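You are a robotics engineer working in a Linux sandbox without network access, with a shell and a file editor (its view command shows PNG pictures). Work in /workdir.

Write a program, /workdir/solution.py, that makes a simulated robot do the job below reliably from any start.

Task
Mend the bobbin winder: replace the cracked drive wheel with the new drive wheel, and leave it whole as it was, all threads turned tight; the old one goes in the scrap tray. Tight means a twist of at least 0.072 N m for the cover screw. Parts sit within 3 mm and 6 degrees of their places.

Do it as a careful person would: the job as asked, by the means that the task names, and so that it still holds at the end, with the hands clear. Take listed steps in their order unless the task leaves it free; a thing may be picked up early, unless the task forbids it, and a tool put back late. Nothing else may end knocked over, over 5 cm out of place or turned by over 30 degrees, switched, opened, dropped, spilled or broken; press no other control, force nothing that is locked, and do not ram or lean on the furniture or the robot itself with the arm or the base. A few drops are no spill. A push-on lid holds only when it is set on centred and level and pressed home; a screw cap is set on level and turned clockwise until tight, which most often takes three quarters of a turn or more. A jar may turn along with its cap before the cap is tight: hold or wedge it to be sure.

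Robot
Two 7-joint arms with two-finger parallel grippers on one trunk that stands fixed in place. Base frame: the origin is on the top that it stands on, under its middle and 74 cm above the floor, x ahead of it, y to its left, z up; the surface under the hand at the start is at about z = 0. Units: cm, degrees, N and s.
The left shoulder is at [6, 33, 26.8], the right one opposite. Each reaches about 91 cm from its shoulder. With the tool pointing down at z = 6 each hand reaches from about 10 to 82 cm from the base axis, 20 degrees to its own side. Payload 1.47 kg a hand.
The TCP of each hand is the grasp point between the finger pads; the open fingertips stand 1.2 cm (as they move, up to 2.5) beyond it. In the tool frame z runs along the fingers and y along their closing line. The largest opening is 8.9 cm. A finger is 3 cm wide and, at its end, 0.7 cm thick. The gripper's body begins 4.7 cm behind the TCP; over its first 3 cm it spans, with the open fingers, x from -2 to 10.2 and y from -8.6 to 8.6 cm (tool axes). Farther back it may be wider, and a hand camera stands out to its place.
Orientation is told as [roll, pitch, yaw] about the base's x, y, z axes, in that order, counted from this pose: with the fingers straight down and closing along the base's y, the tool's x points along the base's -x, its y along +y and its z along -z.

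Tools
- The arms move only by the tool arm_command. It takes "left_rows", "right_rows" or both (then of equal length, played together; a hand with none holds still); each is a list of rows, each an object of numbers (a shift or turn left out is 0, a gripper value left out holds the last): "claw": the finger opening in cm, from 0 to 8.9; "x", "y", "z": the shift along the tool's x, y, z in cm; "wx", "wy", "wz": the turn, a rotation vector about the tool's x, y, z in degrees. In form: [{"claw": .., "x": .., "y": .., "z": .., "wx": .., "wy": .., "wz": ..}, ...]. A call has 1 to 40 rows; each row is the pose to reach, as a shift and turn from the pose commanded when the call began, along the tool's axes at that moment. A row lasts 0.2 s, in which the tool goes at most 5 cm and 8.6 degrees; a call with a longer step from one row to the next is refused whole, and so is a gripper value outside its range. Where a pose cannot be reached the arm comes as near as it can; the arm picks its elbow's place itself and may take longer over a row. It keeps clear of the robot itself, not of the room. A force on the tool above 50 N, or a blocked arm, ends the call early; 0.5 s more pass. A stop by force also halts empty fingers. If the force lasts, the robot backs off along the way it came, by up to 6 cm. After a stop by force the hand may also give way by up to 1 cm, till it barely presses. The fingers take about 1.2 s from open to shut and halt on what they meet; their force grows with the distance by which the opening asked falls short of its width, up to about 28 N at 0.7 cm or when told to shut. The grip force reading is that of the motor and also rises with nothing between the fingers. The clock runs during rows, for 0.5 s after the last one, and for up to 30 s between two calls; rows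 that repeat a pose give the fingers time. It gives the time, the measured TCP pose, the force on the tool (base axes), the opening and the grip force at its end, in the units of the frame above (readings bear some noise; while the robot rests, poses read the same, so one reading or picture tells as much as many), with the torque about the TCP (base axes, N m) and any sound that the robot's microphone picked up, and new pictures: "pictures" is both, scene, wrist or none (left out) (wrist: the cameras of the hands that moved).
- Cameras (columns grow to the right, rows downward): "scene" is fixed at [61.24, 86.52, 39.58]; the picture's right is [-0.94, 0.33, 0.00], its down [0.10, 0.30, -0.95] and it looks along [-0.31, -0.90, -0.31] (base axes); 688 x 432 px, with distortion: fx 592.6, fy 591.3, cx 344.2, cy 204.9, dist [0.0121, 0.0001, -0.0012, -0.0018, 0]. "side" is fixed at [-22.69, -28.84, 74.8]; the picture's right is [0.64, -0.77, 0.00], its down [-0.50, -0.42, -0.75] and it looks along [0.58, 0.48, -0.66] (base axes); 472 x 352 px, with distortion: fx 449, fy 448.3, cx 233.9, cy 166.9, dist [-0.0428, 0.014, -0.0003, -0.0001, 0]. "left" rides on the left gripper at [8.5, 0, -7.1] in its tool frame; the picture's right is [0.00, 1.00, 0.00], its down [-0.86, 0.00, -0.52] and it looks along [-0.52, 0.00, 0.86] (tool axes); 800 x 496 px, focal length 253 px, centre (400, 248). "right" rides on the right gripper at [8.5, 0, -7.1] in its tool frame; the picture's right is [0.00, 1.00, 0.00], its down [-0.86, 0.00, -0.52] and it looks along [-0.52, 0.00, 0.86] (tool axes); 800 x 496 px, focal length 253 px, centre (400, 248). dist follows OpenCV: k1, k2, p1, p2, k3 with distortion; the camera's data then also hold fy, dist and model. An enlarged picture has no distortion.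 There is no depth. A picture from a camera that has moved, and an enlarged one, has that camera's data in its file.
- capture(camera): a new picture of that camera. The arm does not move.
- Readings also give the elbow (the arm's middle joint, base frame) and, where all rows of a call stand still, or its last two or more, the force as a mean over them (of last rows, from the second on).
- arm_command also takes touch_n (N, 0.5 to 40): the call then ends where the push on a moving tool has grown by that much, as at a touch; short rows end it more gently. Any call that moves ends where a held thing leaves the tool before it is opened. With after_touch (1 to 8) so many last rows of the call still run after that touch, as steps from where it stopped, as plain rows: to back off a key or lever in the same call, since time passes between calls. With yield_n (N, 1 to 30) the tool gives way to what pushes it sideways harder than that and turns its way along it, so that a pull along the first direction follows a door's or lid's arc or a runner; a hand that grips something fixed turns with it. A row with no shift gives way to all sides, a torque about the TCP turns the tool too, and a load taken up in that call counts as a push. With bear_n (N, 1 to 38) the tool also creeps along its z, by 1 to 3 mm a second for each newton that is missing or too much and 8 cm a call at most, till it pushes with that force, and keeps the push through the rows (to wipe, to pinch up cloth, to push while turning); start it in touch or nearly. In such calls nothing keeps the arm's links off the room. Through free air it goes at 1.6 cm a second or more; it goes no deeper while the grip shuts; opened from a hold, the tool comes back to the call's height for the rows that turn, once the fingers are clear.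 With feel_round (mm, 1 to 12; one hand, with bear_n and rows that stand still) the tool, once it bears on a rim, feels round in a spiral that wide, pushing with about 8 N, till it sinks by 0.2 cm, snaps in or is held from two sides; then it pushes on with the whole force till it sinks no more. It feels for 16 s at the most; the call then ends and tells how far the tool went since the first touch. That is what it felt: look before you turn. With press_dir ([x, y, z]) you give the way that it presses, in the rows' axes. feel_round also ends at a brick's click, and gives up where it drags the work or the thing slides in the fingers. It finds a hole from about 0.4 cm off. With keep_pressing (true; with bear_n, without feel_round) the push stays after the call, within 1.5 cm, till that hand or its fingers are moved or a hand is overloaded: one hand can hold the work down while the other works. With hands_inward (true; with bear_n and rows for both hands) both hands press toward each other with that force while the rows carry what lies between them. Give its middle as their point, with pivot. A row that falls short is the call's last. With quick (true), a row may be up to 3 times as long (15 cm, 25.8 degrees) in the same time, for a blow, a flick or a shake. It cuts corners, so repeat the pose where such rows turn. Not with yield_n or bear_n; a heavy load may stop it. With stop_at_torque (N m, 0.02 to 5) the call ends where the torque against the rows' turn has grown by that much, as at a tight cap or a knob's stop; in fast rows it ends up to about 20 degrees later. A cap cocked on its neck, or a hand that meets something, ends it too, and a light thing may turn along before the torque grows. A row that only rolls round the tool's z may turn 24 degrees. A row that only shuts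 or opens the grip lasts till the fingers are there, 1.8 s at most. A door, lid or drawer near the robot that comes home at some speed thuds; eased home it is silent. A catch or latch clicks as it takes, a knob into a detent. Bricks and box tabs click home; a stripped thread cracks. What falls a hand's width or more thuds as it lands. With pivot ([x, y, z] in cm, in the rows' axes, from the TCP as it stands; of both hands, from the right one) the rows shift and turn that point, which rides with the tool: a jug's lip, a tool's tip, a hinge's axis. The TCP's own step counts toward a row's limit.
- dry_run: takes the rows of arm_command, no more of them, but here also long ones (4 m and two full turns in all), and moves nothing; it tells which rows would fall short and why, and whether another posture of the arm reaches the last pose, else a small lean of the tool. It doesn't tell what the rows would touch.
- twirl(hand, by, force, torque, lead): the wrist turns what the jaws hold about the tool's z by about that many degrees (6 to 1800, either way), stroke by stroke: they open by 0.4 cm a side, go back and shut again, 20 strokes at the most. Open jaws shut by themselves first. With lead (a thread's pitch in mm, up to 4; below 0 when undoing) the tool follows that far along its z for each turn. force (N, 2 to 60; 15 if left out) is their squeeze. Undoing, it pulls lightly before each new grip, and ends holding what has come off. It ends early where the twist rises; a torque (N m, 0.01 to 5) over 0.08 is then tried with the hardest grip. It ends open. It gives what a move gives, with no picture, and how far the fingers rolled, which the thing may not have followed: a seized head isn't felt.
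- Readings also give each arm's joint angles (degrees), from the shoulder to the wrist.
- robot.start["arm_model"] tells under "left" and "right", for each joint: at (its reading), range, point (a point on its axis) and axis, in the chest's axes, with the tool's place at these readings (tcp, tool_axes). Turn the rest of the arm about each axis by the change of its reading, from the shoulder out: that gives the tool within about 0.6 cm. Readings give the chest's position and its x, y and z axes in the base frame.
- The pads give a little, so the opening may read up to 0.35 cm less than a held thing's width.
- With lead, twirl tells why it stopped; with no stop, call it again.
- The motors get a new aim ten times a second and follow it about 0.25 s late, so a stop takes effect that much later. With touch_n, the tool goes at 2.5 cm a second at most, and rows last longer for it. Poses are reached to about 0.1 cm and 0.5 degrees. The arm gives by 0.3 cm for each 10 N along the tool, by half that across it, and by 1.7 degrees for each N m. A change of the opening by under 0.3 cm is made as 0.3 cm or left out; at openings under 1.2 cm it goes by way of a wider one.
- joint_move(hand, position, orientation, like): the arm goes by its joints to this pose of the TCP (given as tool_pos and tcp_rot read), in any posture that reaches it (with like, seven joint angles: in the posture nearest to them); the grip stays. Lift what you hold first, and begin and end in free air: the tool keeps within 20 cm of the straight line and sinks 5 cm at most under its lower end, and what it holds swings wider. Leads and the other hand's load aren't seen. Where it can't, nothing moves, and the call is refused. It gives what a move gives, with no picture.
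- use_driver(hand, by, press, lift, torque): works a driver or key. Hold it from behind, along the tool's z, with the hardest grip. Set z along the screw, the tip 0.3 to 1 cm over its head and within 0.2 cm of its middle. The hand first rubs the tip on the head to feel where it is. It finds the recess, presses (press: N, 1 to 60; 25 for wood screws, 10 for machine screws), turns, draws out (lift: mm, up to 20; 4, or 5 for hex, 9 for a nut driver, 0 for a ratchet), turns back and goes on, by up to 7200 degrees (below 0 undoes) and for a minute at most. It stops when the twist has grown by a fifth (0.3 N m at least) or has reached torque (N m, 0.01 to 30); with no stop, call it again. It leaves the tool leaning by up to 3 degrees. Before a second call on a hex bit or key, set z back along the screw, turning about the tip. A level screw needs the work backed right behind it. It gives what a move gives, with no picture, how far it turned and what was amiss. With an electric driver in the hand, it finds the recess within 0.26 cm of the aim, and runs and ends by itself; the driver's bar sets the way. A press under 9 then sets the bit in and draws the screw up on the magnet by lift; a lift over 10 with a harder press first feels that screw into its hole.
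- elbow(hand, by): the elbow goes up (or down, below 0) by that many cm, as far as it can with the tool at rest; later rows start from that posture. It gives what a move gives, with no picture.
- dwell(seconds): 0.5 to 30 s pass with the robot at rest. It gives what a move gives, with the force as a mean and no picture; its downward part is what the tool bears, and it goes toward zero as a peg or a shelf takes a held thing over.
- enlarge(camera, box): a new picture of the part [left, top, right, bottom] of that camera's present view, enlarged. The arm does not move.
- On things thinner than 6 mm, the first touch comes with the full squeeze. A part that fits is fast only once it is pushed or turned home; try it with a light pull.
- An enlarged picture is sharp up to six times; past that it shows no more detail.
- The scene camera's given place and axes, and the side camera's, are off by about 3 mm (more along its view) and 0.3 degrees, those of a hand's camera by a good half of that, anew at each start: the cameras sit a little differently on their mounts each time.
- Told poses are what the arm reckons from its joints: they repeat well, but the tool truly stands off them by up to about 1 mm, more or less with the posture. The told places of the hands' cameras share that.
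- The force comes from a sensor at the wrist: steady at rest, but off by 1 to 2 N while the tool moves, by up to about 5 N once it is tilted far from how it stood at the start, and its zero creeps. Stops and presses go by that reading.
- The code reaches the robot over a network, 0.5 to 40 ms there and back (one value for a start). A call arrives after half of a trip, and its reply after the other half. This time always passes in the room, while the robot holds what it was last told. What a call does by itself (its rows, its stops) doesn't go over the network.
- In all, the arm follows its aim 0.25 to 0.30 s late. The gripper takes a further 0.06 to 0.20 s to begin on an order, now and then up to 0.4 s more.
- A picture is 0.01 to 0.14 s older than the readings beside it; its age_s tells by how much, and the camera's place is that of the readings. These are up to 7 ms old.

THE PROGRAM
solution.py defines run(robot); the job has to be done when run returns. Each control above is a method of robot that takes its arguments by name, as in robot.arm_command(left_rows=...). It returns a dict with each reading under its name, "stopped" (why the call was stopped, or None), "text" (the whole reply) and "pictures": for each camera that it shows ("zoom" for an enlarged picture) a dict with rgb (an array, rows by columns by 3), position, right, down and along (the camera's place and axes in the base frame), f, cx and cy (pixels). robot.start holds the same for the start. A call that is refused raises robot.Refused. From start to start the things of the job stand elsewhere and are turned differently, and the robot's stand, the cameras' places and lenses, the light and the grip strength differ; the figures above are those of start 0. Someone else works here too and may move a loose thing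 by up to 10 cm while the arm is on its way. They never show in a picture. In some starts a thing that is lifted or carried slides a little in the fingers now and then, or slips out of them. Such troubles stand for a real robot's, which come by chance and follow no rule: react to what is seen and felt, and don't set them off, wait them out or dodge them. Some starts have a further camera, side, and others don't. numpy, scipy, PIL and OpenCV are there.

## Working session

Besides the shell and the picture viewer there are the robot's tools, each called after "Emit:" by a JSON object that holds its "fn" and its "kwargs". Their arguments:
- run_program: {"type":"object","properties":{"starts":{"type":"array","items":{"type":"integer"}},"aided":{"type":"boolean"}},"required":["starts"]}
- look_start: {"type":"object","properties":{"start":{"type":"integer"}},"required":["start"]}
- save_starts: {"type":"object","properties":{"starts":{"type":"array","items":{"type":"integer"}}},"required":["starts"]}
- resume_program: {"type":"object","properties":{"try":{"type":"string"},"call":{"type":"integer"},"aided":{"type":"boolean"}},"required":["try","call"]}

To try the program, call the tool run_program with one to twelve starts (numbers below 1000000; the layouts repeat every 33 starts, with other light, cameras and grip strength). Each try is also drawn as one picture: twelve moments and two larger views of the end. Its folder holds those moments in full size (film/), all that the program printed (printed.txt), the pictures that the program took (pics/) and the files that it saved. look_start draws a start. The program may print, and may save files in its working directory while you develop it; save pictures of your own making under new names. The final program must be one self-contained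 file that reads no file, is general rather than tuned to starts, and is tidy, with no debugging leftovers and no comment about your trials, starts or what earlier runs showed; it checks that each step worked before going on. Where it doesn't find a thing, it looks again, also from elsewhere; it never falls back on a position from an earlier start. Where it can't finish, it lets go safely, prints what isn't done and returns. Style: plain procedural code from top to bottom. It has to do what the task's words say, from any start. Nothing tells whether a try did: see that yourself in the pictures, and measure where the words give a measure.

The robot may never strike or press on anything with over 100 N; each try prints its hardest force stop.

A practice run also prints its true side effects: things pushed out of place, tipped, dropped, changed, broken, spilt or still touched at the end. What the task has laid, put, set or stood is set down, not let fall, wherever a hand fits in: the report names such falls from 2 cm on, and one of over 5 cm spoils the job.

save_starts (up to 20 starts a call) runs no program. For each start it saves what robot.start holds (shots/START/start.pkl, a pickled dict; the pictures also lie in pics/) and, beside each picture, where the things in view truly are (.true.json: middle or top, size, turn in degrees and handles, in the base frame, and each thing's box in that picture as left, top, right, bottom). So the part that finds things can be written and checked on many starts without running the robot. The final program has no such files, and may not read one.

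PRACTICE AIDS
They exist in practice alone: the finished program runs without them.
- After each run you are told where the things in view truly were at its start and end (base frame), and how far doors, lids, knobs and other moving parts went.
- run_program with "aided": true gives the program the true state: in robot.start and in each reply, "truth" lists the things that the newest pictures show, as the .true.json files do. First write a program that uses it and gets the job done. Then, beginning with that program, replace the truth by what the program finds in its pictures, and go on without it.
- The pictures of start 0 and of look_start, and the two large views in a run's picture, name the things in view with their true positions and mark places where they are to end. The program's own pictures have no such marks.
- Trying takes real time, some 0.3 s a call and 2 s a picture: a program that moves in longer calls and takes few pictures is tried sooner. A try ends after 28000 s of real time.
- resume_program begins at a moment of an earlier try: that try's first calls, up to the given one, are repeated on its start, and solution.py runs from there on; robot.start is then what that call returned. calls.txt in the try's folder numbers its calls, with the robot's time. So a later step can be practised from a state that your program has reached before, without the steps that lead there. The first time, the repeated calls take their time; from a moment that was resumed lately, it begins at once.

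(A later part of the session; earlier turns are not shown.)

```bash
cd /workdir && cat src/p3.py
```

```text
# ---------------------------------------------------------------- room for the hands

def hand_points(opening):
    """Points all over the fingers, and points all over the rest of a hand, in the tool frame."""
    def fill(*boxes):
        lines = [[np.linspace(a, b, int((b - a) / 1.5) + 2) for a, b in box] for box in boxes]
        return np.vstack([np.stack(np.meshgrid(*axes), -1).reshape(-1, 3) for axes in lines])
    y = opening / 2
    tips = fill([(-1.5, 1.5), (-y - 0.9, y + 0.9), (-1, fingertip(opening))], [(-2, 2), (-y - 3.5, y + 3.5), (-4.7, -2)])
    palm_and_camera = fill([(-2.5, 2.5), (-7, 7), (-7.7, -4.7)], [(2, 11.4), (-2.6, 2.6), (-10.2, -5.8)])
    wrist = [spin(angle) @ [5.5, 0, z] for angle in range(0, 360, 20) for z in (-8, -11, -14, -17, -21, -25)]
    return tips, np.vstack([palm_and_camera, wrist])


def room(points, but=()):
    """How far each point is from the things on the table, the named ones left out."""
    least = np.full(points.shape[:-1], 99.0)
    for name in where:
        if name in BULK and name not in but and name != in_hand():
            at, axes = pose_of(name)
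            local = (points - at) @ axes
            for middle, half, height in BULK[name]:
                over = local[..., 2] - height
                if name == 'leaflet':
                    over = np.maximum(over, 0.5 * local[..., 2] - 0.866 * local[..., 1])
                least = np.minimum(least, np.maximum(box_distance(local, middle, half), over))
    return least


def carried(points, poses):
    return np.array([at + points @ axes.T for at, axes in poses])


def has_room(pose, opening, working_on):
    """Whether a hand fits at this pose; its fingers may come close to what they work on."""
    tips, body = (carried(points, [pose]) for points in hand_points(opening))
    near = [name for name in family(working_on) if name != 'body']
    return room(tips, near).min() > 0.3 and min(room(body).min(), body[..., 2].min()) > 0.8


def free_spots(radius):
    """Empty places on the table for a thing of this radius, the handiest first."""
    spindle = pose_of('winder')[0]
    places = grid(spindle, 44, 1.0)
    green = plan(views, 'table', places)
    for name in where:
        if where[name][0] == 'table' and name in GRIP:
            green[np.linalg.norm(places - pose_of(name)[0], axis=-1) < 4] = 1
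    margin = np.minimum(cv2.distanceTransform(np.uint8(green > 0.4), cv2.DIST_L2, 5), room(places)) - radius
    out = np.linalg.norm(places - BASE['right'], axis=-1)
    cost = (np.linalg.norm(places - spindle, axis=-1) + 3 * np.maximum(7 - margin, 0)
            + 3 * np.maximum(np.abs(out - 40) - 13, 0) + 3 * np.maximum(24 - np.linalg.norm(places, axis=-1), 0)
            + 3 * np.maximum(30 - np.linalg.norm(places - BASE['left'], axis=-1), 0))
    spots = []
    for k in np.argsort(cost, axis=None):
        spot = places.reshape(-1, 3)[k]
        if margin.flat[k] > 2.5 and all(span(spot, other) > 6 for other in spots):
            spots.append(spot)
            if len(spots) == 4:
                break
    return spots


# ---------------------------------------------------------------- moving the hands

def call(control, **arguments):
    try:
        now.update(getattr(now['robot'], control)(**arguments))
    except now['robot'].Refused as reason:
        raise Mishap(f'the robot refuses: {reason}') from None


def force(hand='right'):
    return np.array(now[hand + '_ft_force'], float)


def steps(start, poses, shift=4.8, swing=8.4):
    """The poses, with more between them so that no step is too long."""
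    out = []
    for at, axes in poses:
        line, w = at - start[0], rotvec(start[1].T @ axes)
        n = int(np.ceil(max(1, np.linalg.norm(line) / shift, np.linalg.norm(w) / swing)))
        out += [(start[0] + line * k / n, start[1] @ turn(w * k / n)) for k in range(1, n + 1)]
        start = at, axes
    return out


def as_rows(hand, poses, claw=None):
    rows, w = [], ZERO
    for pose in poses:
        shift, axes = compose(inverse(aim[hand]), pose)
        short = rotvec(axes)
        w = min(short, short - 360 * unit(short + 1e-12), key=lambda v: np.linalg.norm(v - w))
        rows.append(dict(zip(('x', 'y', 'z', 'wx', 'wy', 'wz'), np.round(np.r_[shift, w], 4).tolist())))
        if claw is not None:
            rows[-1]['claw'] = float(claw)
    return rows


def reachable(*legs):
    """Whether the arms can follow these legs one after another; each is a hand and its poses."""
    stages = [dict(aim)]
    for hand, poses in legs:
        stages += [{**stages[-1], hand: pose} for pose in poses]
    rows = {hand + '_rows': as_rows(hand, [stage[hand] for stage in stages[1:]]) for hand, _ in legs}
    try:
        return 'every row is in reach' in now['robot'].dry_run(**rows)['text']
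    except now['robot'].Refused:
        return False


def play(hand, poses, claw=None, **options):
    """Move a hand through the poses. Returns why it was stopped, if it was."""
    for k in range(0, len(poses), 40):
        part = poses[k:k + 40]
        call('arm_command', **{hand + '_rows': as_rows(hand, part, claw)}, **options)
        stopped = now['stopped']
        if not stopped and 'bear_n' not in options and np.linalg.norm(tool_pose(hand)[0] - part[-1][0]) > 1.6:
            stopped = 'the arm fell short'
        follow_aim(hand, part, stopped, 'bear_n' in options)
        name = in_hand()
        if name and hand == 'right' and (now['right_width'] < GRIP[name][0] - 0.7 or SLIPPED in str(stopped)):
            attach(name, 'table', (at_height(tool_pose()[0], 0), LEVEL))
            raise Mishap(f'the {name} slipped out of the fingers')
        if stopped:
            return stopped
    return None


def follow_aim(hand, poses, stopped, pressed):
    """Keep track of the commanded pose, from which the next rows will count."""
    at, axes = tool_pose(hand)
    if stopped:
        line = steps(aim[hand], poses, 0.05, 0.5)
        poses = [min(line, key=lambda p: np.linalg.norm(p[0] - at) + 4 * np.linalg.norm(p[1] - axes))]
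    off, twist = at - poses[-1][0], rotvec(poses[-1][1].T @ axes)
    if pressed:
        share = 1.0
    elif np.linalg.norm(force(hand)) > 2.5 and not stopped:
        share = 0.0
    elif np.linalg.norm(off) > 0.25 or np.linalg.norm(twist) > 1.2:
        share = 1.0
    else:
        share = 0.0 if stopped else 0.25
    aim[hand] = poses[-1][0] + share * off, poses[-1][1] @ turn(share * twist)


def move(pose, hand='right', shift=4.8, **options):
    """Move a hand along a straight line. Where the right arm falls short, it goes on with a lower elbow."""
    for _ in range(4):
        stopped = play(hand, steps(aim[hand], [pose], shift), **options)
        if stopped or hand == 'left' or aim[hand][0][2] < pose[0][2] + 0.3 or now['right_elbow'][2] < 38:
            break
        call('elbow', hand=hand, by=-4)
    return stopped


def set_claw(opening, hand='right'):
    play(hand, [aim[hand]], opening)


def press(hand, push):
    """Lower a hand onto what is close under it, and on until it pushes with this force. Returns whether it does."""
    wanted = force(hand)[2] + push
    move(raised(aim[hand], -2.1), hand, 0.25, touch_n=4)
    for _ in range(10):
        missing = wanted - force(hand)[2]
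        if missing < 1.5 or move(raised(aim[hand], -min(0.4, 0.025 * missing)), hand, 0.08):
            break
    return wanted - force(hand)[2] < 5


def roll_at(hand, at, yaw):
    """The wrist's roll: 0 when the camera faces away from the arm's base."""
    return wrap(yaw - heading(at - BASE[hand]) - 180)


def present_roll(hand):
    joint = now[hand + '_joint angles'][6] * (1 if hand == 'left' else -1)
    return joint + wrap(roll_at(hand, aim[hand][0], yaw_of(aim[hand][1])) - joint)


def route(hand, goal, then=()):
    """A way to the goal, round the arm's base and just high enough to clear everything.

    Gives None where the arm could not follow that way, and then these further poses.
    """
    def polar(at, axes):
        return np.r_[heading(at - BASE[hand]), span(at, BASE[hand]), roll_at(hand, at, yaw_of(axes)),
                     rotvec(spin(-yaw_of(axes)) @ axes @ DOWN)]
    first, last = polar(*aim[hand]), polar(*goal)
    first[2] = present_roll(hand)
    knots = [first, last]
    if abs(last[2] - first[2]) > 30 or span(aim[hand][0], goal[0]) > 12:
        knots[1:1] = [np.r_[min(knot[0], 68), max(knot[1], 24), knot[2:]]    # wide of the trunk and the arm's base
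                      for knot in knots if knot[0] > 72 or knot[1] < 22]
    arc = [first]
    for a, b in zip(knots, knots[1:]):
        d = b - a
        n = max(1, np.hypot(np.radians(d[0]) * max(a[1], b[1]), d[1]) / 5.5,
                np.hypot(d[0] + d[2], np.linalg.norm(d[3:])) / 20)
        arc += list(np.linspace(a, b, int(np.ceil(n)) + 1)[1:])
    arc = [(BASE[hand] + spin(v[0])[:, 0] * v[1], spin(v[0] + v[2] + 180) @ turn(v[3:]) @ DOWN) for v in arc]
    points = np.vstack(hand_points(now[hand + '_width']))
    if hand == 'right' and in_hand():
        at, axes = tool_pose()
        points = np.vstack([points, (outlines([in_hand()], at)[0][::3] - at) @ axes, where[in_hand()][1]])
    ends = aim[hand][0][2], goal[0][2]
    for lowest in np.arange(min(ends), max(*ends, 44) + 1):
        way = [raised(pose, z) for pose, z in zip(arc, np.linspace(*np.maximum(ends, lowest), len(arc)))]
        if room(carried(points, steps(way[0], way, 2.5, 20))).min() > (2.0 if len(way) > 2 else 0.8):
            rise, descent = [way[0]] * 2 * bool(lowest > ends[0]), [way[-1], goal] * bool(lowest > ends[1])
            way = rise + way[1:] + descent
            return way if reachable((hand, way + list(then))) else None
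    return None


def travel(goals, hand='right', claw=None):
    """Take a hand through free air to the first of these poses that it can reach."""
    for goal in goals:
        way = route(hand, goal)
        if way:
            stopped = play(hand, steps(aim[hand], way, 6, 21), claw, quick=True)
            if stopped:
                raise Mishap(f'the {hand} hand was stopped on its way: {stopped}')
            if now[hand + '_elbow'][2] < 46 and goal[0][2] > 7:
                call('elbow', hand=hand, by=30)
            return goal
    raise Mishap(f'the {hand} hand cannot get there')


def make_reachable(pose):
    """Lower the right elbow until the hand can go straight on to this pose."""
    for _ in range(6):
        if reachable(('right', [pose])):
            return
        if now['right_elbow'][2] > 38:
            call('elbow', hand='right', by=-4)
    raise Mishap('the right arm cannot reach down there')


def stances(at, leans=(0,), yaws=range(0, 360, 20)):
    """Pairs of yaw and lean for the right hand at a place, the easiest first."""
    def effort(stance):
        roll = roll_at('right', at, stance[0])
        return abs(roll) + 0.6 * abs(roll - present_roll('right')) + 25 * abs(stance[1])
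    return sorted(((yaw, lean) for yaw in yaws for lean in leans if abs(roll_at('right', at, yaw)) < 165), key=effort)


def pick(options, complaint):
    """The first of the options; after each mishap in this step, the next one, as far as they go."""
    first = list(itertools.islice(options, now['mishaps'] + 1))
    if not first:
        raise Mishap(complaint)
    return first[-1]


def choose(options, goal, opening, working_on, rise):
    """An option whose goal has room for the right hand and can be reached from above."""
    poses = ((option, goal(*option)) for option in options)
    return pick((option for option, pose in poses
                 if has_room(pose, opening, working_on) and route('right', raised(pose, rise), [pose])),
                f'the hand cannot get at the {working_on}')
```

```bash
cd /workdir && head -c 29000 src/p4.py
```

```text
# ---------------------------------------------------------------- looking

def wide_view(hand='right'):
    call('capture', camera=hand)
    return dict(now['pictures'][hand], hand=hand, fingers=fingers(*tool_pose()))


def close_up(names, margin=0.8):
    """An enlarged picture of these things, from the right hand's camera."""
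    eye, axes = compose(tool_pose(), (LENS_PLACE, LENS_AXES))
    points = outlines([name for name in names if name != 'body'], eye)[0]
    points = np.vstack([points + margin * side * axis for axis in axes.T[:2] for side in (-1, 1)])
    size = np.array([800, 496])
    pixels = np.clip(project(dict(eye=eye, axes=axes, f=253.0, middle=size / 2), points), 0, size)
    low, high = pixels.min(0), pixels.max(0)
    half = size / 2 * max(1 / 5, *(high - low) / size)
    middle = np.clip((low + high) / 2, half, size - half)
    call('enlarge', camera='right', box=np.round(np.r_[middle - half, middle + half]).astype(int).tolist())
    return dict(now['pictures']['zoom'], hand='right', fingers=fingers(*tool_pose()))


def slacks_of(name):
    """How far a thing, and each part on it, may be off the pose that is noted for it."""
    slacks = {name: (0.4, 0.4, 0.02, 0, 0, 3 * (name in HEADINGS))}
    for part in family(name)[1:]:
        lean = 2 * (part == 'driver')
        loose = (0.04, 0.04, 0.2 if part in SCREWS else 0.03, lean, lean, 0.5 * (part == 'cover'))
        slacks[part] = FIXED if part == 'body' else loose
    return slacks


def best_fit(picture, slacks, starts, enough=GOOD_MATCH):
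    """Fit from one first shift after another, until the edges match well. Returns the share and the changes."""
    best = -1.0, None
    for start in starts:
        changes, shares = fit([picture], slacks, np.array(start, float))
        if shares['all'] > best[0]:
            best = shares['all'], changes
        if best[0] > enough:
            break
    return best


def measure(name, **looser):
    """Measure a thing and the parts on it, if it is about where it is thought to be."""
    slacks = dict(slacks_of(name), **looser)
    share, changes = best_fit(close_up(slacks), slacks, NUDGES)
    if share > FAIR_MATCH:
        adopt(changes)
    return share > FAIR_MATCH


def spot(name, pictures, middle, reach):
    """Find a thing by its colours, near the middle."""
    score, pose = max((search([picture], name, middle, reach) for picture in pictures), key=lambda hit: hit[0])
    if score > 0.2:
        attach(name, 'table', pose)
    return score > 0.2


def locate(name):
    """Measure a thing from where the hand is, or else look around for it."""
    if name in SHAPE and measure(name):
        return True
    return spot(name, [wide_view()], pose_of(name)[0], 16) and (name not in SHAPE or measure(name))


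def lookout(azimuth, out, roll=0.0, height=40.0, hand='right'):
    return BASE[hand] + spin(azimuth)[:, 0] * out + height * UP, attitude(azimuth + 180 + roll, 12)


def hunt(name):
    """Look for a thing from high up: first around its last place, then all over the table."""
    at = pose_of(name)[0]
    azimuth, out = heading(at - BASE['right']), np.clip(span(at, BASE['right']), 26, 60)
    nearby = [(azimuth, out, roll, 28) for roll in (0, -80, 80)]
    for view in nearby + LOOKOUTS:
        if route('right', lookout(*view)):
            travel([lookout(*view)])
            if spot(name, [wide_view()], at, 25 if view in nearby else 60):
                return
    raise Mishap(f'the {name} is nowhere to be seen')


def approach(target, goal, options, opening, rise, back=0.0):
    """Choose how to get at the target, go over it and measure it. Returns the chosen option."""
    for _ in range(5):
        option = choose(options(), goal, opening, target, rise)
        before, (at, axes) = pose_of(target)[0], raised(goal(*option), rise)
        arm = at + back * spin(yaw_of(axes))[:, 0] - before
        travel(((before + spin(angle) @ arm, spin(angle) @ axes) for angle in (0, 45, -45, 90, -90, 135, -135)),
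               claw=None if in_hand() else opening)
        if not locate(target):
            hunt(target)
        elif span(before, pose_of(target)[0]) < 1.2 and has_room(goal(*option), opening, target):
            return option
    raise Mishap(f'cannot get a good look at the {target}')


def check_hold():
    """Measure how the held thing sits in the fingers."""
    name = in_hand()
    picture, yaw = close_up([name], 2.0 if name == 'driver' else 1.0), 1.5 * (name == 'cover')
    depth = BULK[name][0][2] - GRIP[name][1]
    shifts = [(x, 0, z) for x in (0, 0.4, -0.4) for z in (0, -0.3, 0.3, -0.6, 0.6, 1.0, 1.4, 1.9, 2.5) if z < depth]
    share, changes = best_fit(picture, {name: (0.6, 0.15, 1.5, 0.7, 6, yaw)}, shifts, 0.88)
    if name != 'driver':
        firm = best_fit(picture, {name: (0.2, 0.15, 0.03, 0.7, 1.5, yaw)}, [ZERO])
        share, changes = firm if firm[0] > share - 0.06 else (share, changes)
    if share < (GOOD_MATCH if name == 'driver' else FAIR_MATCH):
        raise Mishap(f'cannot see how the {name} sits in the fingers')
    adopt(changes)


def survey():
    """Find everything on the table, and move the left hand out of the way."""
    for hand in BASE:
        aim[hand] = tool_pose(hand)
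        move(raised(aim[hand], max(0, 34 - aim[hand][0][2])), hand)
    azimuth = max(-42, heading(aim['left'][0] - BASE['left']))
    travel((lookout(azimuth, out, hand='left') for out in (32, 36, 28)), 'left')
    views[:] = [wide_view('left')]
    wanted = ['winder', 'tray', 'stand', 'new wheel']
    for view in LOOKOUTS:
        if wanted and route('right', lookout(*view)):
            travel([lookout(*view)])
            views.append(wide_view())
            wanted = [name for name in wanted if not spot(name, views[-2:], (28, -10), 50)]
    if wanted:
        raise Mishap('cannot see the ' + ' or the '.join(wanted))
    find_leaflet()
    where['driver'] = 'stand', SEAT['driver'] * UP, LEVEL
    where['body'] = 'winder', ZERO, LEVEL
    for name in ('old wheel', 'cover', 'collar', 'bobbin'):
        where[name] = 'winder', SEAT[name] * UP, LEVEL
    for name, x in SCREWS.items():
        where[name] = 'winder', np.array([x, 0, HEAD_TIGHT]), LEVEL
    rest_left()


def find_leaflet():
    """Find the leaflet; the wall runs close behind it, along the table like the screwdriver's stand."""
    first = [dict(now['robot'].start['pictures'][hand], hand=hand) for hand in BASE]
    score, (at, axes) = search(views + first, 'leaflet', (30, -10), 50)
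    if score < 0.15:
        raise Mishap('cannot see where the leaflet stands')
    attach('leaflet', 'table', (at, axes))
    along = spin(square_to('stand', heading(axes[:, 0])))
    corners = [at + axes @ [x, 19.3, 0] for x in (-21, 21)]
    attach('wall', 'table', (max(corners, key=lambda corner: corner @ along[:, 1]), along))


def rest_left():
    """Take the left hand to where it is least in the way."""
    def crowding(pose):
        return sum(max(0, 33 - span(pose[0], pose_of(name)[0])) for name in ('winder', 'tray', 'new wheel'))
    rests = [lookout(azimuth, out, 0, 42, 'left') for out in (44, 37, 30) for azimuth in range(-50, 61, 10)]
    travel(sorted((pose for pose in rests if has_room(pose, 12, 'winder')), key=crowding), 'left', 0)


def calibrate():
    """Learn how the right camera sits on its mount, by looking at the winder from three sides."""
    def goal(yaw, lean):
        return at_height(pose_of('winder')[0], 18), attitude(yaw, lean)
    middle, _ = approach('winder', goal, lambda: stances(pose_of('winder')[0]), 8.8, 0)
    pictures = [close_up(family('winder'))]
    for side in (1, -1):
        travel(goal(middle + side * angle, 0) for angle in (115, 90, 60, 30, 0))
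        pictures.append(close_up(family('winder')))
    fit_mount(pictures)


def fit_mount(pictures):
    """Shift the camera so that these pictures agree on the winder's place, then refine by all their edges."""
    slacks, starts = slacks_of('winder'), sorted(grid(ROUND, 1.0, 0.5).reshape(-1, 3), key=np.linalg.norm)
    seen = np.array([best_fit(picture, slacks, starts, 0.8)[1]['winder'][:3] for picture in pictures])
    axes = np.array([camera(picture)['axes'] for picture in pictures])
    shift = np.linalg.lstsq(np.vstack(axes - axes.mean(0)), np.hstack(seen.mean(0) - seen), rcond=0.2)[0]
    adopt({'mount': np.r_[shift, ZERO], 'winder': np.r_[(seen + axes @ shift).mean(0) * (1, 1, 0), ZERO]})
    changes, shares = fit(pictures, dict(slacks, mount=np.full(6, 0.2)))
    if shares['all'] < GOOD_MATCH:
        raise Mishap('the winder does not look the same from all sides')
    adopt(changes)


# ---------------------------------------------------------------- taking and putting

def upright(axes):
    """The lean of these axes, without their yaw."""
    return axes @ spin(-heading(axes[:, 0]))


def yaws_on(name, *angles):
    """Yaws of the hand at these angles to a thing's length, either way round."""
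    return [heading(pose_of(name)[1][:, 0]) + half + angle for half in (0, 180) for angle in angles]


def square_to(name, yaw):
    return min(yaws_on(name, 0), key=lambda other: abs(wrap(other - yaw)))


def grasp_pose(name, yaw, lean=0.0):
    at, axes = pose_of(name)
    width, height, _ = GRIP[name]
    tool = upright(axes) @ attitude(square_to(name, yaw) if name == 'cover' else yaw, lean)
    point = np.array([-0.7 * np.sign(lean), 0, fingertip(width)])
    return at + axes[:, 2] * (height + 0.8 * abs(np.sin(np.radians(lean)))) - tool @ point, tool


def carry_pose(at, yaw, lean=0.0):
    """The tool's pose that brings the foot of the held thing to this place."""
    foot = at + 2.2 * abs(np.sin(np.radians(lean))) * UP, spin(yaw) @ turn([0, lean, 0])
    return compose(foot, inverse(where[in_hand()][1:]))


def grip(name, pose):
    """Come down round a thing from above and take hold of it."""
    width, height, _ = GRIP[name]
    over = BULK[name][0][2] - height + 0.6
    travel([raised(pose, over + 2.5)])
    make_reachable(pose)
    if move(raised(pose, over)) or move(pose, shift=0.5, touch_n=5):
        raise Mishap(f'the fingers met something on the way to the {name}')
    set_claw(0)
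    if abs(now['right_width'] - width) > 0.4:
        raise Mishap(f'the fingers did not close on the {name}')
    (at, axes), yaw = pose_of(name), yaw_of(tool_pose()[1])
    twisted[name] = twisted.get(name, 0) + yaw - heading(axes[:, 0])
    attach(name, 'hand', (at, upright(axes) @ spin(yaw)))


def let_go(name, support, pose):
    """Open the fingers, draw them off, and look whether the thing has stayed where it was put."""
    attach(name, support, pose)
    set_claw(GRIP[name][2])
    move(raised(aim['right'], BULK[name][0][2] - GRIP[name][1] + 4))
    if best_fit(close_up([name]), {name: (0.4, 0.4, 0.2, 2, 2, 3 * (name == 'cover'))}, NUDGES)[0] < FAIR_MATCH:
        raise Mishap(f'the {name} has not stayed where it was put')


def take(name):
    """Pick a thing up, from the winder, from the stand or from the table."""
    support = where[name][0]
    target = support if support in ('winder', 'stand') else name

    def options():
        at = pose_of(name)[0]
        if name == 'cover' and support == 'table':
            return [(yaw, 0) for yaw in yaws_on(name, 0)]
        if name in ('cover', 'driver'):
            return stances(at, (0,), yaws_on(name, 0) if name == 'cover' else yaws_on(name, 0, 90))
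        if support == 'winder':
            return stances(at, (0,), yaws_on(support, 0, -25, 25)) if 'wheel' in name else stances(at)
        return stances(at, (0, -12, 12, -22, 22, -32, -40))

    def goal(yaw, lean):
        return grasp_pose(name, yaw, lean)
    yaw, lean = approach(target, goal, options, GRIP[name][2], 6.5 if name in ('bobbin', 'collar') else 8.0)
    pose = pose_of(name)
    grip(name, goal(yaw, lean))
    clear = {'winder': SPINDLE_TIP, 'stand': STAND_TOP}.get(support, 1.0) + 1.2
    if move(raised(aim['right'], clear - pose[0][2]), shift=0.5, touch_n=12):
        now['stuck'] = name
        move(goal(yaw, lean))
        let_go(name, support, pose)
        raise Mishap(f'the {name} does not come free')
    if name == 'cover':
        for part, x in SCREWS.items():
            where[part] = 'cover', np.array([x, 0, HEAD_TIGHT - SEAT['cover']]), LEVEL
    if lean:
        park(name)
        take(name)


def set_down(name, pose, support, floor):
    travel([raised(pose, 2.2)])
    make_reachable(raised(pose, -0.3))
    move(raised(pose, -0.5), shift=0.25, touch_n=3)
    at, axes = pose_of(name)
    let_go(name, support, (at_height(at, floor), spin(heading(axes[:, 0]))))


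def park(name):
    """Set the held thing down on a free part of the table."""
    options = [(at, *stance) for at in free_spots(6.0 if name == 'cover' else 2.2) for stance in stances(at)[:5]]
    option = choose(options, carry_pose, GRIP[name][2], name, 5.0)
    set_down(name, carry_pose(*option), 'table', 0.0)


def scrap(name):
    """Lay the held thing in the middle of the scrap tray."""
    def goal(yaw, lean):
        return carry_pose(at_height(pose_of('tray')[0], TRAY_FLOOR), yaw, lean)
    option = approach('tray', goal, lambda: stances(pose_of('tray')[0], (0, -12, 12, -22, 22)), GRIP[name][2], 14.0)
    set_down(name, goal(*option), 'tray', TRAY_FLOOR)


def feel_in(goal, slack):
    """Lower the held thing to within the slack of its goal; where it catches, feel round for the way on."""
    for _ in range(3):
        move((at_height(aim['right'][0], goal[0][2] - 0.3), goal[1]), shift=0.2, touch_n=4)
        if tool_pose()[0][2] > goal[0][2] + slack:
            play('right', [aim['right']] * 4, bear_n=9, feel_round=3)
        if tool_pose()[0][2] < goal[0][2] + slack:
            return


def screws_to_posts():
    """Look at the held cover over the winder.

    Gives for each screw the way from its hole to its post, how far its head is off the hole, and how clearly it shows.
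    """
    slacks = {'winder': (0.2, 0.2, 0.1, 0.5, 0.5, 1), 'body': FIXED, 'cover': (0.1, 0.05, 0.03, 0.3, 0.7, 0.5)}
    share, changes = best_fit(close_up(['cover']), slacks, 0.4 * np.array(NUDGES), 0.9)
    if share < FAIR_MATCH:
        raise Mishap('cannot see how the cover lies over the winder')
    at, axes = pose_of('winder', changes)
    posts = [at + axes @ [x, 0, POST_TOP] for x in SCREWS.values()]
    found = []
    for name in SCREWS:
        head, axes = pose_of(name, changes)
        way = min((post - head + SCREW_LENGTH * axes[:, 2] for post in posts), key=np.linalg.norm)
        found.append((way, *best_shift(close_up([name]), name, grid(ROUND, 0.36, 0.015).reshape(-1, 3), changes)))
    adopt({'winder': changes['winder'] * (1, 1, 0, 0, 0, 1)})
    return map(np.array, zip(*found))


def screws_enter(clearness):
    """Creep down with the cover for as long as both screws are seen to stay upright. Returns whether they got in."""
    for _ in range(8):
        move(raised(aim['right'], -0.12), shift=0.04)
        ways, offs, after = screws_to_posts()
        if max(map(span, ways, offs)) > 0.27 or np.any(after - 1 < 0.72 * (clearness - 1)):
            return False
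        if ways[:, 2].min() > 0.27:
            return True
    return False


def lower_cover(goal):
    """Line up the cover's screws with their posts, let them enter, and set the cover down."""
    if move(raised(goal, 1.15), shift=0.2, touch_n=4) and aim['right'][0][2] > goal[0][2] + 1.6:
        raise Mishap('the cover catches on its way down')
    width = now['right_width']
    for count in range(20):
        if abs(now['right_width'] - width) > 0.05 or span(aim['right'][0], goal[0]) > 0.6:
            break
        ways, offs, clearness = screws_to_posts()
        way = (ways - 0.3 * offs).mean(0)
        line = pose_of('first screw')[0] - pose_of('second screw')[0]
        swing = wrap(heading(line + ways[0] - ways[1]) - heading(line))
        over = aim['right'][0] + way + 0.18 * UP, spin(swing * (abs(swing) > 0.3)) @ aim['right'][1]
        lined_up = span(way, ZERO) < 0.04 + 0.004 * count and abs(swing) < 0.5 + 0.04 * count and way[2] > -0.35
        if lined_up and screws_enter(clearness):
            pose = at_height(aim['right'][0], goal[0][2]), aim['right'][1]
            move(raised(pose, 0.25), shift=0.03)
            move(raised(pose, -0.3), shift=0.1, touch_n=7)
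            return
        play('right', [raised(aim['right'], 0.4)] + [raised(over, z) for z in (0.5, 0.5, 0.3, 0.15, 0)])
    raise Mishap('the screws do not enter their posts')


def seat(name):
    """Put the held part onto the spindle, or the screwdriver into its stand."""
    support, top = ('stand', STAND_TOP) if name == 'driver' else ('winder', SPINDLE_TIP)

    def options():
        yaws = yaws_on(support, *((0, -25, 25) if name == 'new wheel' else range(0, 180, 20)))
        if name in ('cover', 'driver'):     # the same way round as before, if that can be done
            yaws = yaws_on(support, twisted[name])[:1 if now['mishaps'] < 3 else 2]
        return stances(pose_of(support)[0], (0,), yaws)

    def goal(yaw, _):
        return carry_pose(at_height(pose_of(support)[0], SEAT[name]), square_to(support, yaw) if name == 'cover' else yaw)
    entry = top - SEAT[name]
    option = approach(support, goal, options, GRIP[name][2], entry + 4, {'cover': 9, 'new wheel': 2.5}.get(name, 0))
    travel([raised(goal(*option), entry + 2.5)])
    check_hold()
    move(raised(goal(*option), entry + 1))
    slack = {'collar': 1.0, 'driver': 1.0, 'cover': 0.7}.get(name, 0.35)
    make_reachable(raised(goal(*option), -0.5))
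    if name == 'cover':
        lower_cover(goal(*option))
    else:
        feel_in(goal(*option), slack)
    at, axes = pose_of(name)
    if at[2] - SEAT[name] > slack:
        raise Mishap(f'the {name} does not go down to its seat')
    let_go(name, support, (at_height(pose_of(support)[0], at[2] if name == 'collar' else SEAT[name]),
                           pose_of(support)[1] if name == 'cover' else spin(heading(axes[:, 0]))))
    if name == 'cover':
        for part, x in SCREWS.items():
            where[part] = 'winder', np.array([x, 0, HEAD_FREE]), LEVEL
            unwound[part] = THREAD


# ---------------------------------------------------------------- the collar

def way_to_hold(angle, yaw):
    """Poses of the leaning left hand, from beside the winder till its shut fingers are on the cover."""
    at, axes = pose_of('winder')
    tool = attitude(yaw, -45)
    hold = at + axes @ spin(angle) @ [4.3, 0, 8.4] - tool @ [1.5, 0, fingertip(0)]
    return [(hold + spin(yaw) @ [-back, 0, up], tool) for back, up in ((8, 5), (4, 3.5), (0, 1.5), (0, 0))]


def pull_plans():
    """Ways for the left hand to hold the winder down that leave the right hand room to pull.

    Each is the left hand's way, the right hand's stance, and where the right hand waits meanwhile.
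    """
    at, axes = pose_of('winder')
    holds = [(angle, veer, heading(axes[:, 0]) + angle + veer + 180)
             for angle in (28, -28, 152, -152) for veer in (0, -20, 20, -40, 40, -55, 55)]

    def effort(hold):
        _, veer, yaw = hold
        return abs(abs(roll_at('left', at, yaw)) - 135) + 0.5 * abs(roll_at('right', at, yaw + 180)) + 1.2 * abs(veer)
    for angle, _, yaw in sorted(holds, key=effort):
        way = way_to_hold(angle, yaw)
        left = all(has_room(pose, 0, 'winder') for pose in way) and route('left', way[0], way[1:])
        for stance in stances(at, (0,), yaw + np.arange(140, 221, 10)) if left else ():
            pose = grasp_pose('collar', *stance)
            left_tips = (carried(hand_points(0)[0], way[3:]) - pose[0]) @ pose[1]
            right = (box_distance(left_tips, ROUND, (1.5, 3.3)).min() > 0.45 and has_room(pose, 4.8, 'winder')
                     and route('right', raised(pose, 10), [pose]))
            if right and reachable(('left', left + way[1:]), ('right', right + [pose])):
                yield way, stance, aim['right']
            elif right and reachable(('right', right), ('left', left + way[1:]), ('right', [pose])):
                yield way, stance, right[-1]


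def pull_collar():
    """Pull the collar off the spindle while the left hand holds the winder down."""
    def goal(yaw, lean):
        return grasp_pose('collar', yaw, lean)
    azimuth = heading(pose_of('winder')[0] - BASE['right'])
    travel(lookout(azimuth - aside, 36, 0, 28) for aside in (60, 45, 30))
    way, stance, waiting = pick(pull_plans(), 'the left hand cannot get at the winder to hold it down')
    travel([waiting], claw=GRIP['collar'][2])
    travel(way[:1], 'left')
    try:
        if play('left', steps(aim['left'], way[1:3])):
            raise Mishap('the left hand was stopped on its way to the winder')
        if not press('left', 30) or np.linalg.norm(tool_pose('left')[0] - way[3][0]) > 0.8:
            raise Mishap('the left hand does not bear on the cover')
        grip('collar', goal(*approach('winder', goal, lambda: [stance], GRIP['collar'][2], 10.0)))
        move(raised(aim['right'], 3.8), shift=0.25)
        if pose_of('collar')[0][2] < SPINDLE_TIP:
            raise Mishap('the collar does not come off')
        move(raised(aim['right'], 6))
    finally:
        move(raised(tool_pose('left'), 2.0), 'left')
        play('left', steps(aim['left'], way[1::-1]))
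    travel([waiting])
    rest_left()


def press_collar():
    """Press the collar home with the fingertips."""
    def goal(yaw, lean):
        return at_height(pose_of('winder')[0], pose_of('collar')[0][2] + 0.89 + fingertip(1.2)), attitude(yaw, lean)
    option = approach('winder', goal, lambda: stances(pose_of('winder')[0]), 1.3, 6.0)
    move(raised(goal(*option), 0.8))
    press('right', 39)
    move(raised(goal(*option), 6.0), claw=4.8)
    where['collar'] = 'winder', SEAT['collar'] * UP, LEVEL
    if not measure('winder', collar=(0.01, 0.01, 0.4, 0, 0, 0)) or where['collar'][1][2] > SEAT['collar'] + 0.15:
        raise Mishap('the collar is not home')


# ---------------------------------------------------------------- the screws

def turning(goal, first, last, rise=0.0):
    """Poses that turn the hand about a screw from one yaw to another, and rise by so much on the way."""
    shares = np.linspace(0, 1, int(abs(last - first) / 23) + 2)[1:]
    return [raised(goal(first + share * (last - first), 0), share * rise) for share in shares]


def roll(poses, claw=None):
    """Set the fingers, if an opening is given, and then turn the hand through these poses."""
    stopped = play('right', [aim['right']] * (claw is not None) + steps(aim['right'], poses, 6, 25), claw, quick=True)
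    if stopped and SLIPPED not in stopped:
        raise Mishap('the hand was stopped while it turned a screw')


def go_over(name, goal):
    """Bring the hand over a screw, with its wrist free to turn either way. Returns its yaw."""
    def options():
        at = pose_of(name)[0]
        return sorted(stances(at), key=lambda stance: abs(roll_at('right', at, stance[0])))
    yaw, _ = approach('winder', goal, options, GRIP[in_hand() or name][2], 3.5)
    call('elbow', hand='right', by=30)
    return yaw


def feel_head():
    """Touch the screw under the hand with shut fingers, and draw back. Returns the fingertips' height on it."""
    set_claw(0)
    move(raised(aim['right'], -1.7), shift=0.1, touch_n=3)
    height = tool_pose()[0][2] - fingertip(0)
    move(raised(aim['right'], 3.0))
    return height


def spin_screw(name, target):
    """Turn a screw with the fingertips, stroke after stroke, until it is unwound by the target angle."""
    width, _, opening = GRIP[name]
    way, shift = 1 if target > 0 else -1, np.zeros(3)

    def goal(yaw, _):
        return at_height(pose_of(name)[0], COVER_TOP + fingertip(opening)) + shift, attitude(yaw)
    yaw = middle = go_over(name, goal)
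    move(raised(goal(yaw, 0), 1.3))
    move(raised(goal(yaw, 0), -0.4), shift=0.15, touch_n=3)
    shift[2] = aim['right'][0][2] - 0.02 - goal(yaw, 0)[0][2]
    if abs(shift[2]) > 0.25:
        raise Mishap(f'the fingers do not get down round the {name}')
    first, last = (yaw + side * next((by for by in (120, 90, 60, 30)
                                      if reachable(('right', turning(goal, yaw, yaw + side * (by + 10))))), 0)
                   for side in (-way, way))
    for _ in range(40):
        end = yaw + way * np.clip(way * (target - unwound[name]), 0, way * (last - yaw))
        for poses, claw in (([], 0), (turning(goal, yaw, end, PITCH * (end - yaw) / 360), None)):
            roll(poses, claw)
            held = abs(now['right_width'] - width) < 0.2
            shift[:2] += held * (tool_pose()[0] - goal(yaw, 0)[0])[:2]
        end = (yaw + end) / 2 + wrap(yaw_of(tool_pose()[1]) - (yaw + end) / 2)
        unwound[name] += (end - yaw) * (1 if held else 0.5)
        if way * (target - unwound[name]) < 20:
            break
        roll([raised(pose, 0.2) for pose in turning(goal, end, first)] + [goal(first, 0)], opening)
        yaw = first
    roll([raised(pose, 0.2) for pose in turning(goal, end, middle)] + [raised(goal(middle, 0), 1.5)], opening)
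    top = COVER_TOP + feel_head() - goal(yaw, 0)[0][2] + fingertip(opening)
    is_up = top > (HEAD_TIGHT + HEAD_FREE) / 2
    where[name] = 'winder', np.array([SCREWS[name], 0, HEAD_FREE if is_up else HEAD_TIGHT]), LEVEL
    if is_up != (way > 0):
        unwound[name] = 0 if way > 0 else THREAD
        raise Mishap(f'the {name} does not turn with the fingers')


def drive(name, angle):
    """Turn a screw with the screwdriver by this angle at most, or in till it is tight. Returns the last twist."""
    def goal(yaw, _):
        return carry_pose(pose_of(name)[0], yaw)

    def twist():
        return now['right_wrist_torque'][2] - twist_at_rest

    def turn_by(by):
        roll([raised(goal(heading(pose_of('driver')[1][:, 0]) + by, 0), -RECESS - PRESS)])
    yaw = go_over(name, goal)
    check_hold()
    travel([raised(goal(yaw - angle / 4, 0), 1.2)])
    twist_at_rest = now['right_wrist_torque'][2]
    move(raised(goal(yaw - angle / 4, 0), -RECESS - PRESS), shift=0.2, touch_n=4)
    if pose_of('driver')[0][2] > pose_of(name)[0][2] + 0.25:
        raise Mishap(f'the screwdriver does not get down to the {name}')
    turned = 0
    while turned < abs(angle) and twist() < TIGHT:
        by = 4 if twist() > 0.06 else 10
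        turn_by(by * np.sign(angle))
        turned += by
    reached = twist()
    for _ in range(10):
        if abs(twist()) > 0.035:    # a twisted tip sticks in the screw
            turn_by(3 * np.sign(twist()))
    if move(raised(aim['right'], 0.5), shift=0.15) or move(raised(aim['right'], 3.5), shift=0.3, touch_n=6):
        raise Mishap(f'the screwdriver sticks in the {name}')
    return reached


def undo(name):
    """Turn a screw out of its thread, and leave it standing in the cover. A stiff one needs the screwdriver first."""
    if now['mishaps'] and not unwound[name]:
        get('driver')
        drive(name, 160)
        get(None)
    spin_screw(name, THREAD + 120)


def run_in(name):
    spin_screw(name, -60)


def tighten(name):
    if drive(name, -160) < TIGHT:
        raise Mishap(f'the {name} is not tight yet')


# ---------------------------------------------------------------- the job

def get(name):
    """Have this thing in the hand, or nothing. Where the cover was still fast, undo its screws further first."""
    if in_hand() not in (name, None):
        put_away()
    if now.pop('stuck', None) == 'cover':
        for part in SCREWS:
            unwound[part] -= 360
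            attempt(None, undo, part)
    if name == 'collar' and where[name][0] == 'winder':
        pull_collar()
    elif in_hand() != name:
        take(name)


def put_away():
    (seat if in_hand() == 'driver' else park)(in_hand())


def recover():
    """After a mishap: get the right hand clear, and take a fresh hold of what it has."""
    name = in_hand()
    if not name:
        set_claw(min(8.8, now['right_width'] + 3))
    move(raised(aim['right'], np.clip(25 - aim['right'][0][2], 0, 5)), touch_n=10)
    call('elbow', hand='right', by=30)
    if name and name != 'driver':
        park(name)
    if 'body' in where and aim['left'][0][2] < 30:
        travel(lookout(azimuth, 36, 0, 28) for azimuth in (0, -20, 20, -40))
        rest_left()


def attempt(thing, action, part=None):
    """Take a thing and do something with it; after a mishap, try again."""
    for count in range(TRIES):
        now['mishaps'] = count
        try:
            get(thing)
            return action(*filter(None, [part or thing]))
        except Mishap as mishap:
            if count == TRIES - 1:
                raise
            print(f'Trying again: {mishap}.')
            try:
                recover()
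            except Mishap as another:
                print(f'Also, {another}.')


def give_up():
    """Put down what the right hand holds, and take the hand clear."""
    for put in (seat, park) if in_hand() == 'driver' else (park, park):
        try:
            if
```

```bash
cd /workdir && tail -c +28900 src/p4.py; cat dev.py; cat fs.sh lg.sh; cat ed.py; cat exp9.py | head -60
```

```text
"
    for put in (seat, park) if in_hand() == 'driver' else (park, park):
        try:
            if in_hand():
                put(in_hand())
        except Mishap as mishap:
            print(f'Also, {mishap}.')
    if in_hand():
        move(raised(aim['right'], -pose_of(in_hand())[0][2]), shift=0.5, touch_n=4)
        set_claw(GRIP[in_hand()][2])
        attach(in_hand(), 'table')
    move(raised(aim['right'], 8.0), touch_n=10)


STEPS = [
    ('find the things', None, survey),
    ('measure the winder', None, calibrate),
    ('take the bobbin off', 'bobbin', park),
    ('pull the collar off', 'collar', park),
    ('undo the first screw', None, undo, 'first screw'),
    ('undo the second screw', None, undo, 'second screw'),
    ('take the cover off', 'cover', park),
    ('lay the cracked wheel in the scrap tray', 'old wheel', scrap),
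    ('fit the new wheel', 'new wheel', seat),
    ('put the cover on', 'cover', seat),
    ('run the first screw in', None, run_in, 'first screw'),
    ('run the second screw in', None, run_in, 'second screw'),
    ('tighten the first screw', 'driver', tighten, 'first screw'),
    ('tighten the second screw', 'driver', tighten, 'second screw'),
    ('put the screwdriver back', 'driver', seat),
    ('put the collar on', 'collar', seat),
    ('press the collar home', None, press_collar),
    ('put the bobbin on', 'bobbin', seat),
]


def run(robot):
    now.update(robot.start, robot=robot)
    for k, (_, *step) in enumerate(STEPS):
        try:
            attempt(*step)
        except Mishap as mishap:
            give_up()
            print(f'Stopped: {mishap}. Not done:', '; '.join(later[0] for later in STEPS[k:]) + '.')
            return
    move(raised(aim['right'], 8.0))
    print('The bobbin winder is mended.')


# ================================================================ development layer
import pickle as _pk, time as _time, traceback as _tb
np.set_printoptions(precision=2, suppress=True, linewidth=220)
_log = open('log.txt', 'w'); _n = [0]; _calls = [0]
def L(*a):
    print('%6.1f #%d' % (now.get('time_s', 0), _calls[0]), *a, file=_log); _log.flush()
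def _truth(names=None):
    return [(t['name'][-9:], t.get('centre'), t['yaw'], t.get('tilt')) for t in now.get('truth') or [] if 'centre' in t and (not names or any(n in t['name'] for n in names))]
_call = call
def call(control, **a):
    _call(control, **a); _calls[0] += 1
    if control == 'arm_command':
        h = 'left' if 'left_rows' in a else 'right'
        extra = [l for l in now['text'].split('\n') if not l.startswith(('left', 'right', 'chest', 'time', 'stopped', 'taken'))]
        L('   ', h[0], len(a[h + '_rows']), {k: v for k, v in a.items() if 'rows' not in k and k != 'press_dir'} or '', now[h + '_tool_pos'], now[h + '_tcp_rot'], 'F', now[h + '_ft_force'], 'T', now[h + '_wrist_torque'][2], 'w', now[h + '_width'], 'el', round(now[h + '_elbow'][2]), 'J7', round(now[h + '_joint angles'][6]),
          ('held', pose_of(in_hand())[0]) if in_hand() else '', (now['stopped'] or '').replace('the force on the tool changed by as much as was asked; the commanded', 'TOUCH#').split('#')[0][:150], extra or '')
    elif control == 'elbow': L('    elbow', now[a['hand'] + '_elbow'])
_follow = follow_aim
def follow_aim(hand, poses, stopped, pressed):
    at, axes = tool_pose(hand); _follow(hand, poses, stopped, pressed)
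    if not stopped and (np.linalg.norm(at - poses[-1][0]) > .15 and np.linalg.norm(force(hand)) < 2.5): L('        OFF', at - poses[-1][0], rotvec(poses[-1][1].T @ axes))
_reach = reachable
class _Robot:
    def __init__(s, r): s.r = r; s.last = ''
    def __getattr__(s, k): return getattr(s.r, k)
    def dry_run(s, **a):
        try: out = s.r.dry_run(**a); s.last = out['text']; return out
        except s.r.Refused as e: s.last = 'REFUSED ' + str(e); raise
def reachable(*legs):
    ok = _reach(*legs); _calls[0] += 1
    if not ok:
        t = ' '.join(now['robot'].last.split()); t = t[t.find('('):][:90] if '(' in t else t[:150]
        L('      unreachable', [(h[0], len(p)) for h, p in legs], legs[0][1][-1][0], round(yaw_of(legs[0][1][-1][1])), t)
    return ok
def _store(p, tag):
    if 'id' not in p:
        _n[0] += 1; p['id'] = '%03d_%s' % (_n[0], tag.replace(' ', '_'))
        q = {k: v for k, v in p.items() if k not in ('tone', 'colours', 'rgb')}
        q.update(png=cv2.imencode('.png', p['rgb'])[1], where=dict(where), mount=mount.copy(), state={k: v for k, v in now.items() if k.startswith(('right', 'left'))}, truth=now.get('truth'))
        _pk.dump(q, open(p['id'] + '.pkl', 'wb'))
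    return p['id']
_fit = fit
def fit(pictures, slacks, *a, **k):
    ids = [_store(p, list(slacks)[0]) for p in pictures]
    c, s = _fit(pictures, slacks, *a, **k)
    L('  fit', ids[-1], *(a or ''), {n: round(float(v), 2) for n, v in s.items()}, *[(n, v[:6 if np.abs(v[3:]).max() > .01 else 3]) for n, v in c.items() if np.abs(v).max() > .02])
    _pk.dump((slacks, c), open(ids[-1] + '.fit%d' % (slacks[list(slacks)[0]][2] > .5), 'wb'))
    return c, s
_search = search
def search(pictures, name, *a, **k):
    ids = [_store(p, 'wide') for p in pictures]; s, pose = _search(pictures, name, *a, **k)
    L('  search', name, ids[-1], round(s, 2), pose[0], round(heading(pose[1][:, 0]))); return s, pose
_measure = measure
def measure(name, **k):
    ok = _measure(name, **k)
    L('  measured', name, ok, pose_of(name)[0], round(heading(pose_of(name)[1][:, 0]), 1), [round(float(where[s][1][2]), 2) for s in SCREWS], _truth(['cover', 'collar', 'bobbin', 'wheel'] if name == 'winder' else [name.split()[-1]])); return ok
_stp = screws_to_posts
def screws_to_posts():
    ways, offs, q = _stp(); L('  POSTS', *ways, *offs[:, :2], q, [t[3] for t in _truth(['cover screw'])]); return ways, offs, q
_bs = best_shift
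def best_shift(picture, name, *a):
    _store(picture, name); r = _bs(picture, name, *a)
    if np.ptp(a[0][:, 2]) > 0: L('  HEAD', name, r[0], round(r[1], 2), _truth(['cover screw']))
    return r
_fh = feel_head
def feel_head():
    h = _fh(); L('  HEAD', round(h, 2)); return h
_attempt = attempt
_marks = []
def attempt(*step):
    L('STEP', step[0], step[1].__name__, step[2:]); _marks.append(round(now['time_s']))
    if STOP_AT and len(_marks) > STOP_AT: raise Mishap('(dev stop)')
    _pk.dump(dict(where=dict(where), mount=mount.copy(), aim=dict(aim), step=len(_marks) - 1, twisted=dict(twisted), unwound=dict(unwound)), open('step%02d.state' % (len(_marks) - 1), 'wb'))
    return _attempt(*step)
_recover = recover
def recover():
    L('MISHAP', _tb.format_exc().splitlines()[-1])
    now['robot'].capture(camera='scene'); _calls[0] += 1
    now['truth'] = now['robot'].capture(camera='right').get('truth'); _calls[0] += 1
    L('   truth', _truth()); print('  t', now['time_s'], 'step', len(_marks) - 1); _recover()
_run = run
def run(robot):
    t0 = _time.process_time()
    try: _run(_Robot(robot))
    except Exception: L(_tb.format_exc()); print(_tb.format_exc()[-500:])
    L('END', _marks); print('t', now['time_s'], 'cpu', round(_time.process_time() - t0))
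STOP_AT = 0
def resume(folder, step):
    global STEPS
    import glob
    st = _pk.load(open('/workdir/runs/%s/step%02d.state' % (folder, step), 'rb'))
    where.update({k.replace('pins', 'body'): v for k, v in st['where'].items()}); mount[:] = st['mount']; aim.update(st['aim']); twisted.update(st.get('twisted', {})); unwound.update(st.get('unwound', {}))
    for f in sorted(glob.glob('/workdir/runs/%s/00[1-5]_wide.pkl' % folder)):
        p = _pk.load(open(f, 'rb')); p['rgb'] = cv2.imdecode(p['png'], 1); views.append(p)
    _marks.extend([0] * step); STEPS = STEPS[step:]
#!/bin/bash
# compact view: fs.sh run t0 t1 [width]
./lg.sh $1 $2 $3 400 | grep -v " fit " | sed -E 's/\[?stops so far.*//; s/^ *([0-9]+)\.[0-9]/\1/; s/touch_n: /t/; s/stopped in row/row/; s/ T / T/; s/ w / w/; s/ el / e/; s/ J7 / J/; s/\(held \((.*)\)\)/h\1/' | cut -c1-${4:-170}
#!/bin/bash
# lg.sh run_start from_time to_time [width]
awk -v a=$2 -v b=$3 '$1+0>=a && $1+0<=b' runs/$1/log.txt | grep -v ' OFF ' | sed -e "s/{'quick': True}/Q/; s/array//g; s/'//g; s/  */ /g; s/, / /g; s/\[ /[/g; s/first screw/s1/g; s/second screw/s2/g; s/(right hand): //" | cut -c1-${4:-190}
def sub(f,*pairs):
    s=open(f).read()
    for a,b in zip(pairs[::2],pairs[1::2]):
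        assert s.count(a)==1,(f,s.count(a),a)
        s=s.replace(a,b)
    open(f,'w').write(s)
def func(f,name,new):
    import re
    s=open(f).read(); i=s.index('\ndef '+name+'(')+1
    m=re.search(r'\n\n\n(?=\S)|\n\n\n\Z',s[i:]); j=i+m.start() if m else len(s)
    open(f,'w').write(s[:i]+new.strip('\n')+s[j:] if new else s[:i]+s[j+3:])
import re
def exp():
    survey()
    R = now['robot']
    def dry(poses):
        t = ' '.join(R.dry_run(right_rows=as_rows('right', poses))['text'].split())
        m = re.search(r'row (\d+): ([^;]*)', t)
        return (int(m[1]), m[2], t) if m else (None, '', t)
    if pose_of('winder')[0][1] > -5:
        approach('winder', lambda y, l: (at_height(pose_of('winder')[0], 18), attitude(y, l)), lambda: stances(pose_of('winder')[0]), 8.0, 0)
        travel([lookout(20, 36, 0, 28)])
        for az, out, z in ((60, 30, 42), (60, 44, 42), (30, 44, 42), (30, 30, 42), (0, 30, 42), (0, 44, 42), (-20, 30, 42), (90, 30, 42), (120, 30, 42)):
            pose = lookout(az, out, 0, z, 'left')
            if not has_room(pose, 12, 'winder'): print(az, out, 'no room'); continue
            if az > 60: continue
            try: travel([pose], 'left')
            except Mishap as m: print(az, out, m); continue
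            res = []
            for yaw in yaws_on('cover', 0):
                g = grasp_pose('cover', yaw)
                res.append((round(roll_at('right', g[0], yaw)), bool(route('right', raised(g, 8), [g]))))
                if not res[-1][1]: res.append(' '.join(R.last.split())[:330 if az == 60 and out == 30 else 110])
            print(az, out, now['left_elbow'], res)
    else:
        travel([lookout(0, 30, 0, 30)], claw=3.4)
        for tilt in (0, 12, -12):
            for lean in (0, 12, 22, -12, -22):
                line = []
                for roll in range(-160, 161, 40):
                    ax = lambda ro: spin(180 + ro) @ turn([tilt, lean, 0]) @ DOWN
                    pre = [(BASE['right'] + [30, 0, 20], ax(roll * k / 3)) for k in (1, 2, 3)] + [(BASE['right'] + [24, 0, 3.6], ax(roll))]
                    rs = np.arange(17, 5, -0.5)
                    row, why, t = dry(pre + [(BASE['right'] + [r, 0, 3.6], ax(roll)) for r in rs])
                    line.append('  ok ' if row is None else ' pre ' if row <= 4 else '%4.1f%s' % (rs[row - 5] + 0.5, 'b' if 'body' in why else 'x'))
                print('tilt %3d lean %3d' % (tilt, lean), *line)
        print(t[:100], t[-200:])
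STEPS = [('exp', None, exp)]
TRIES = 1
```

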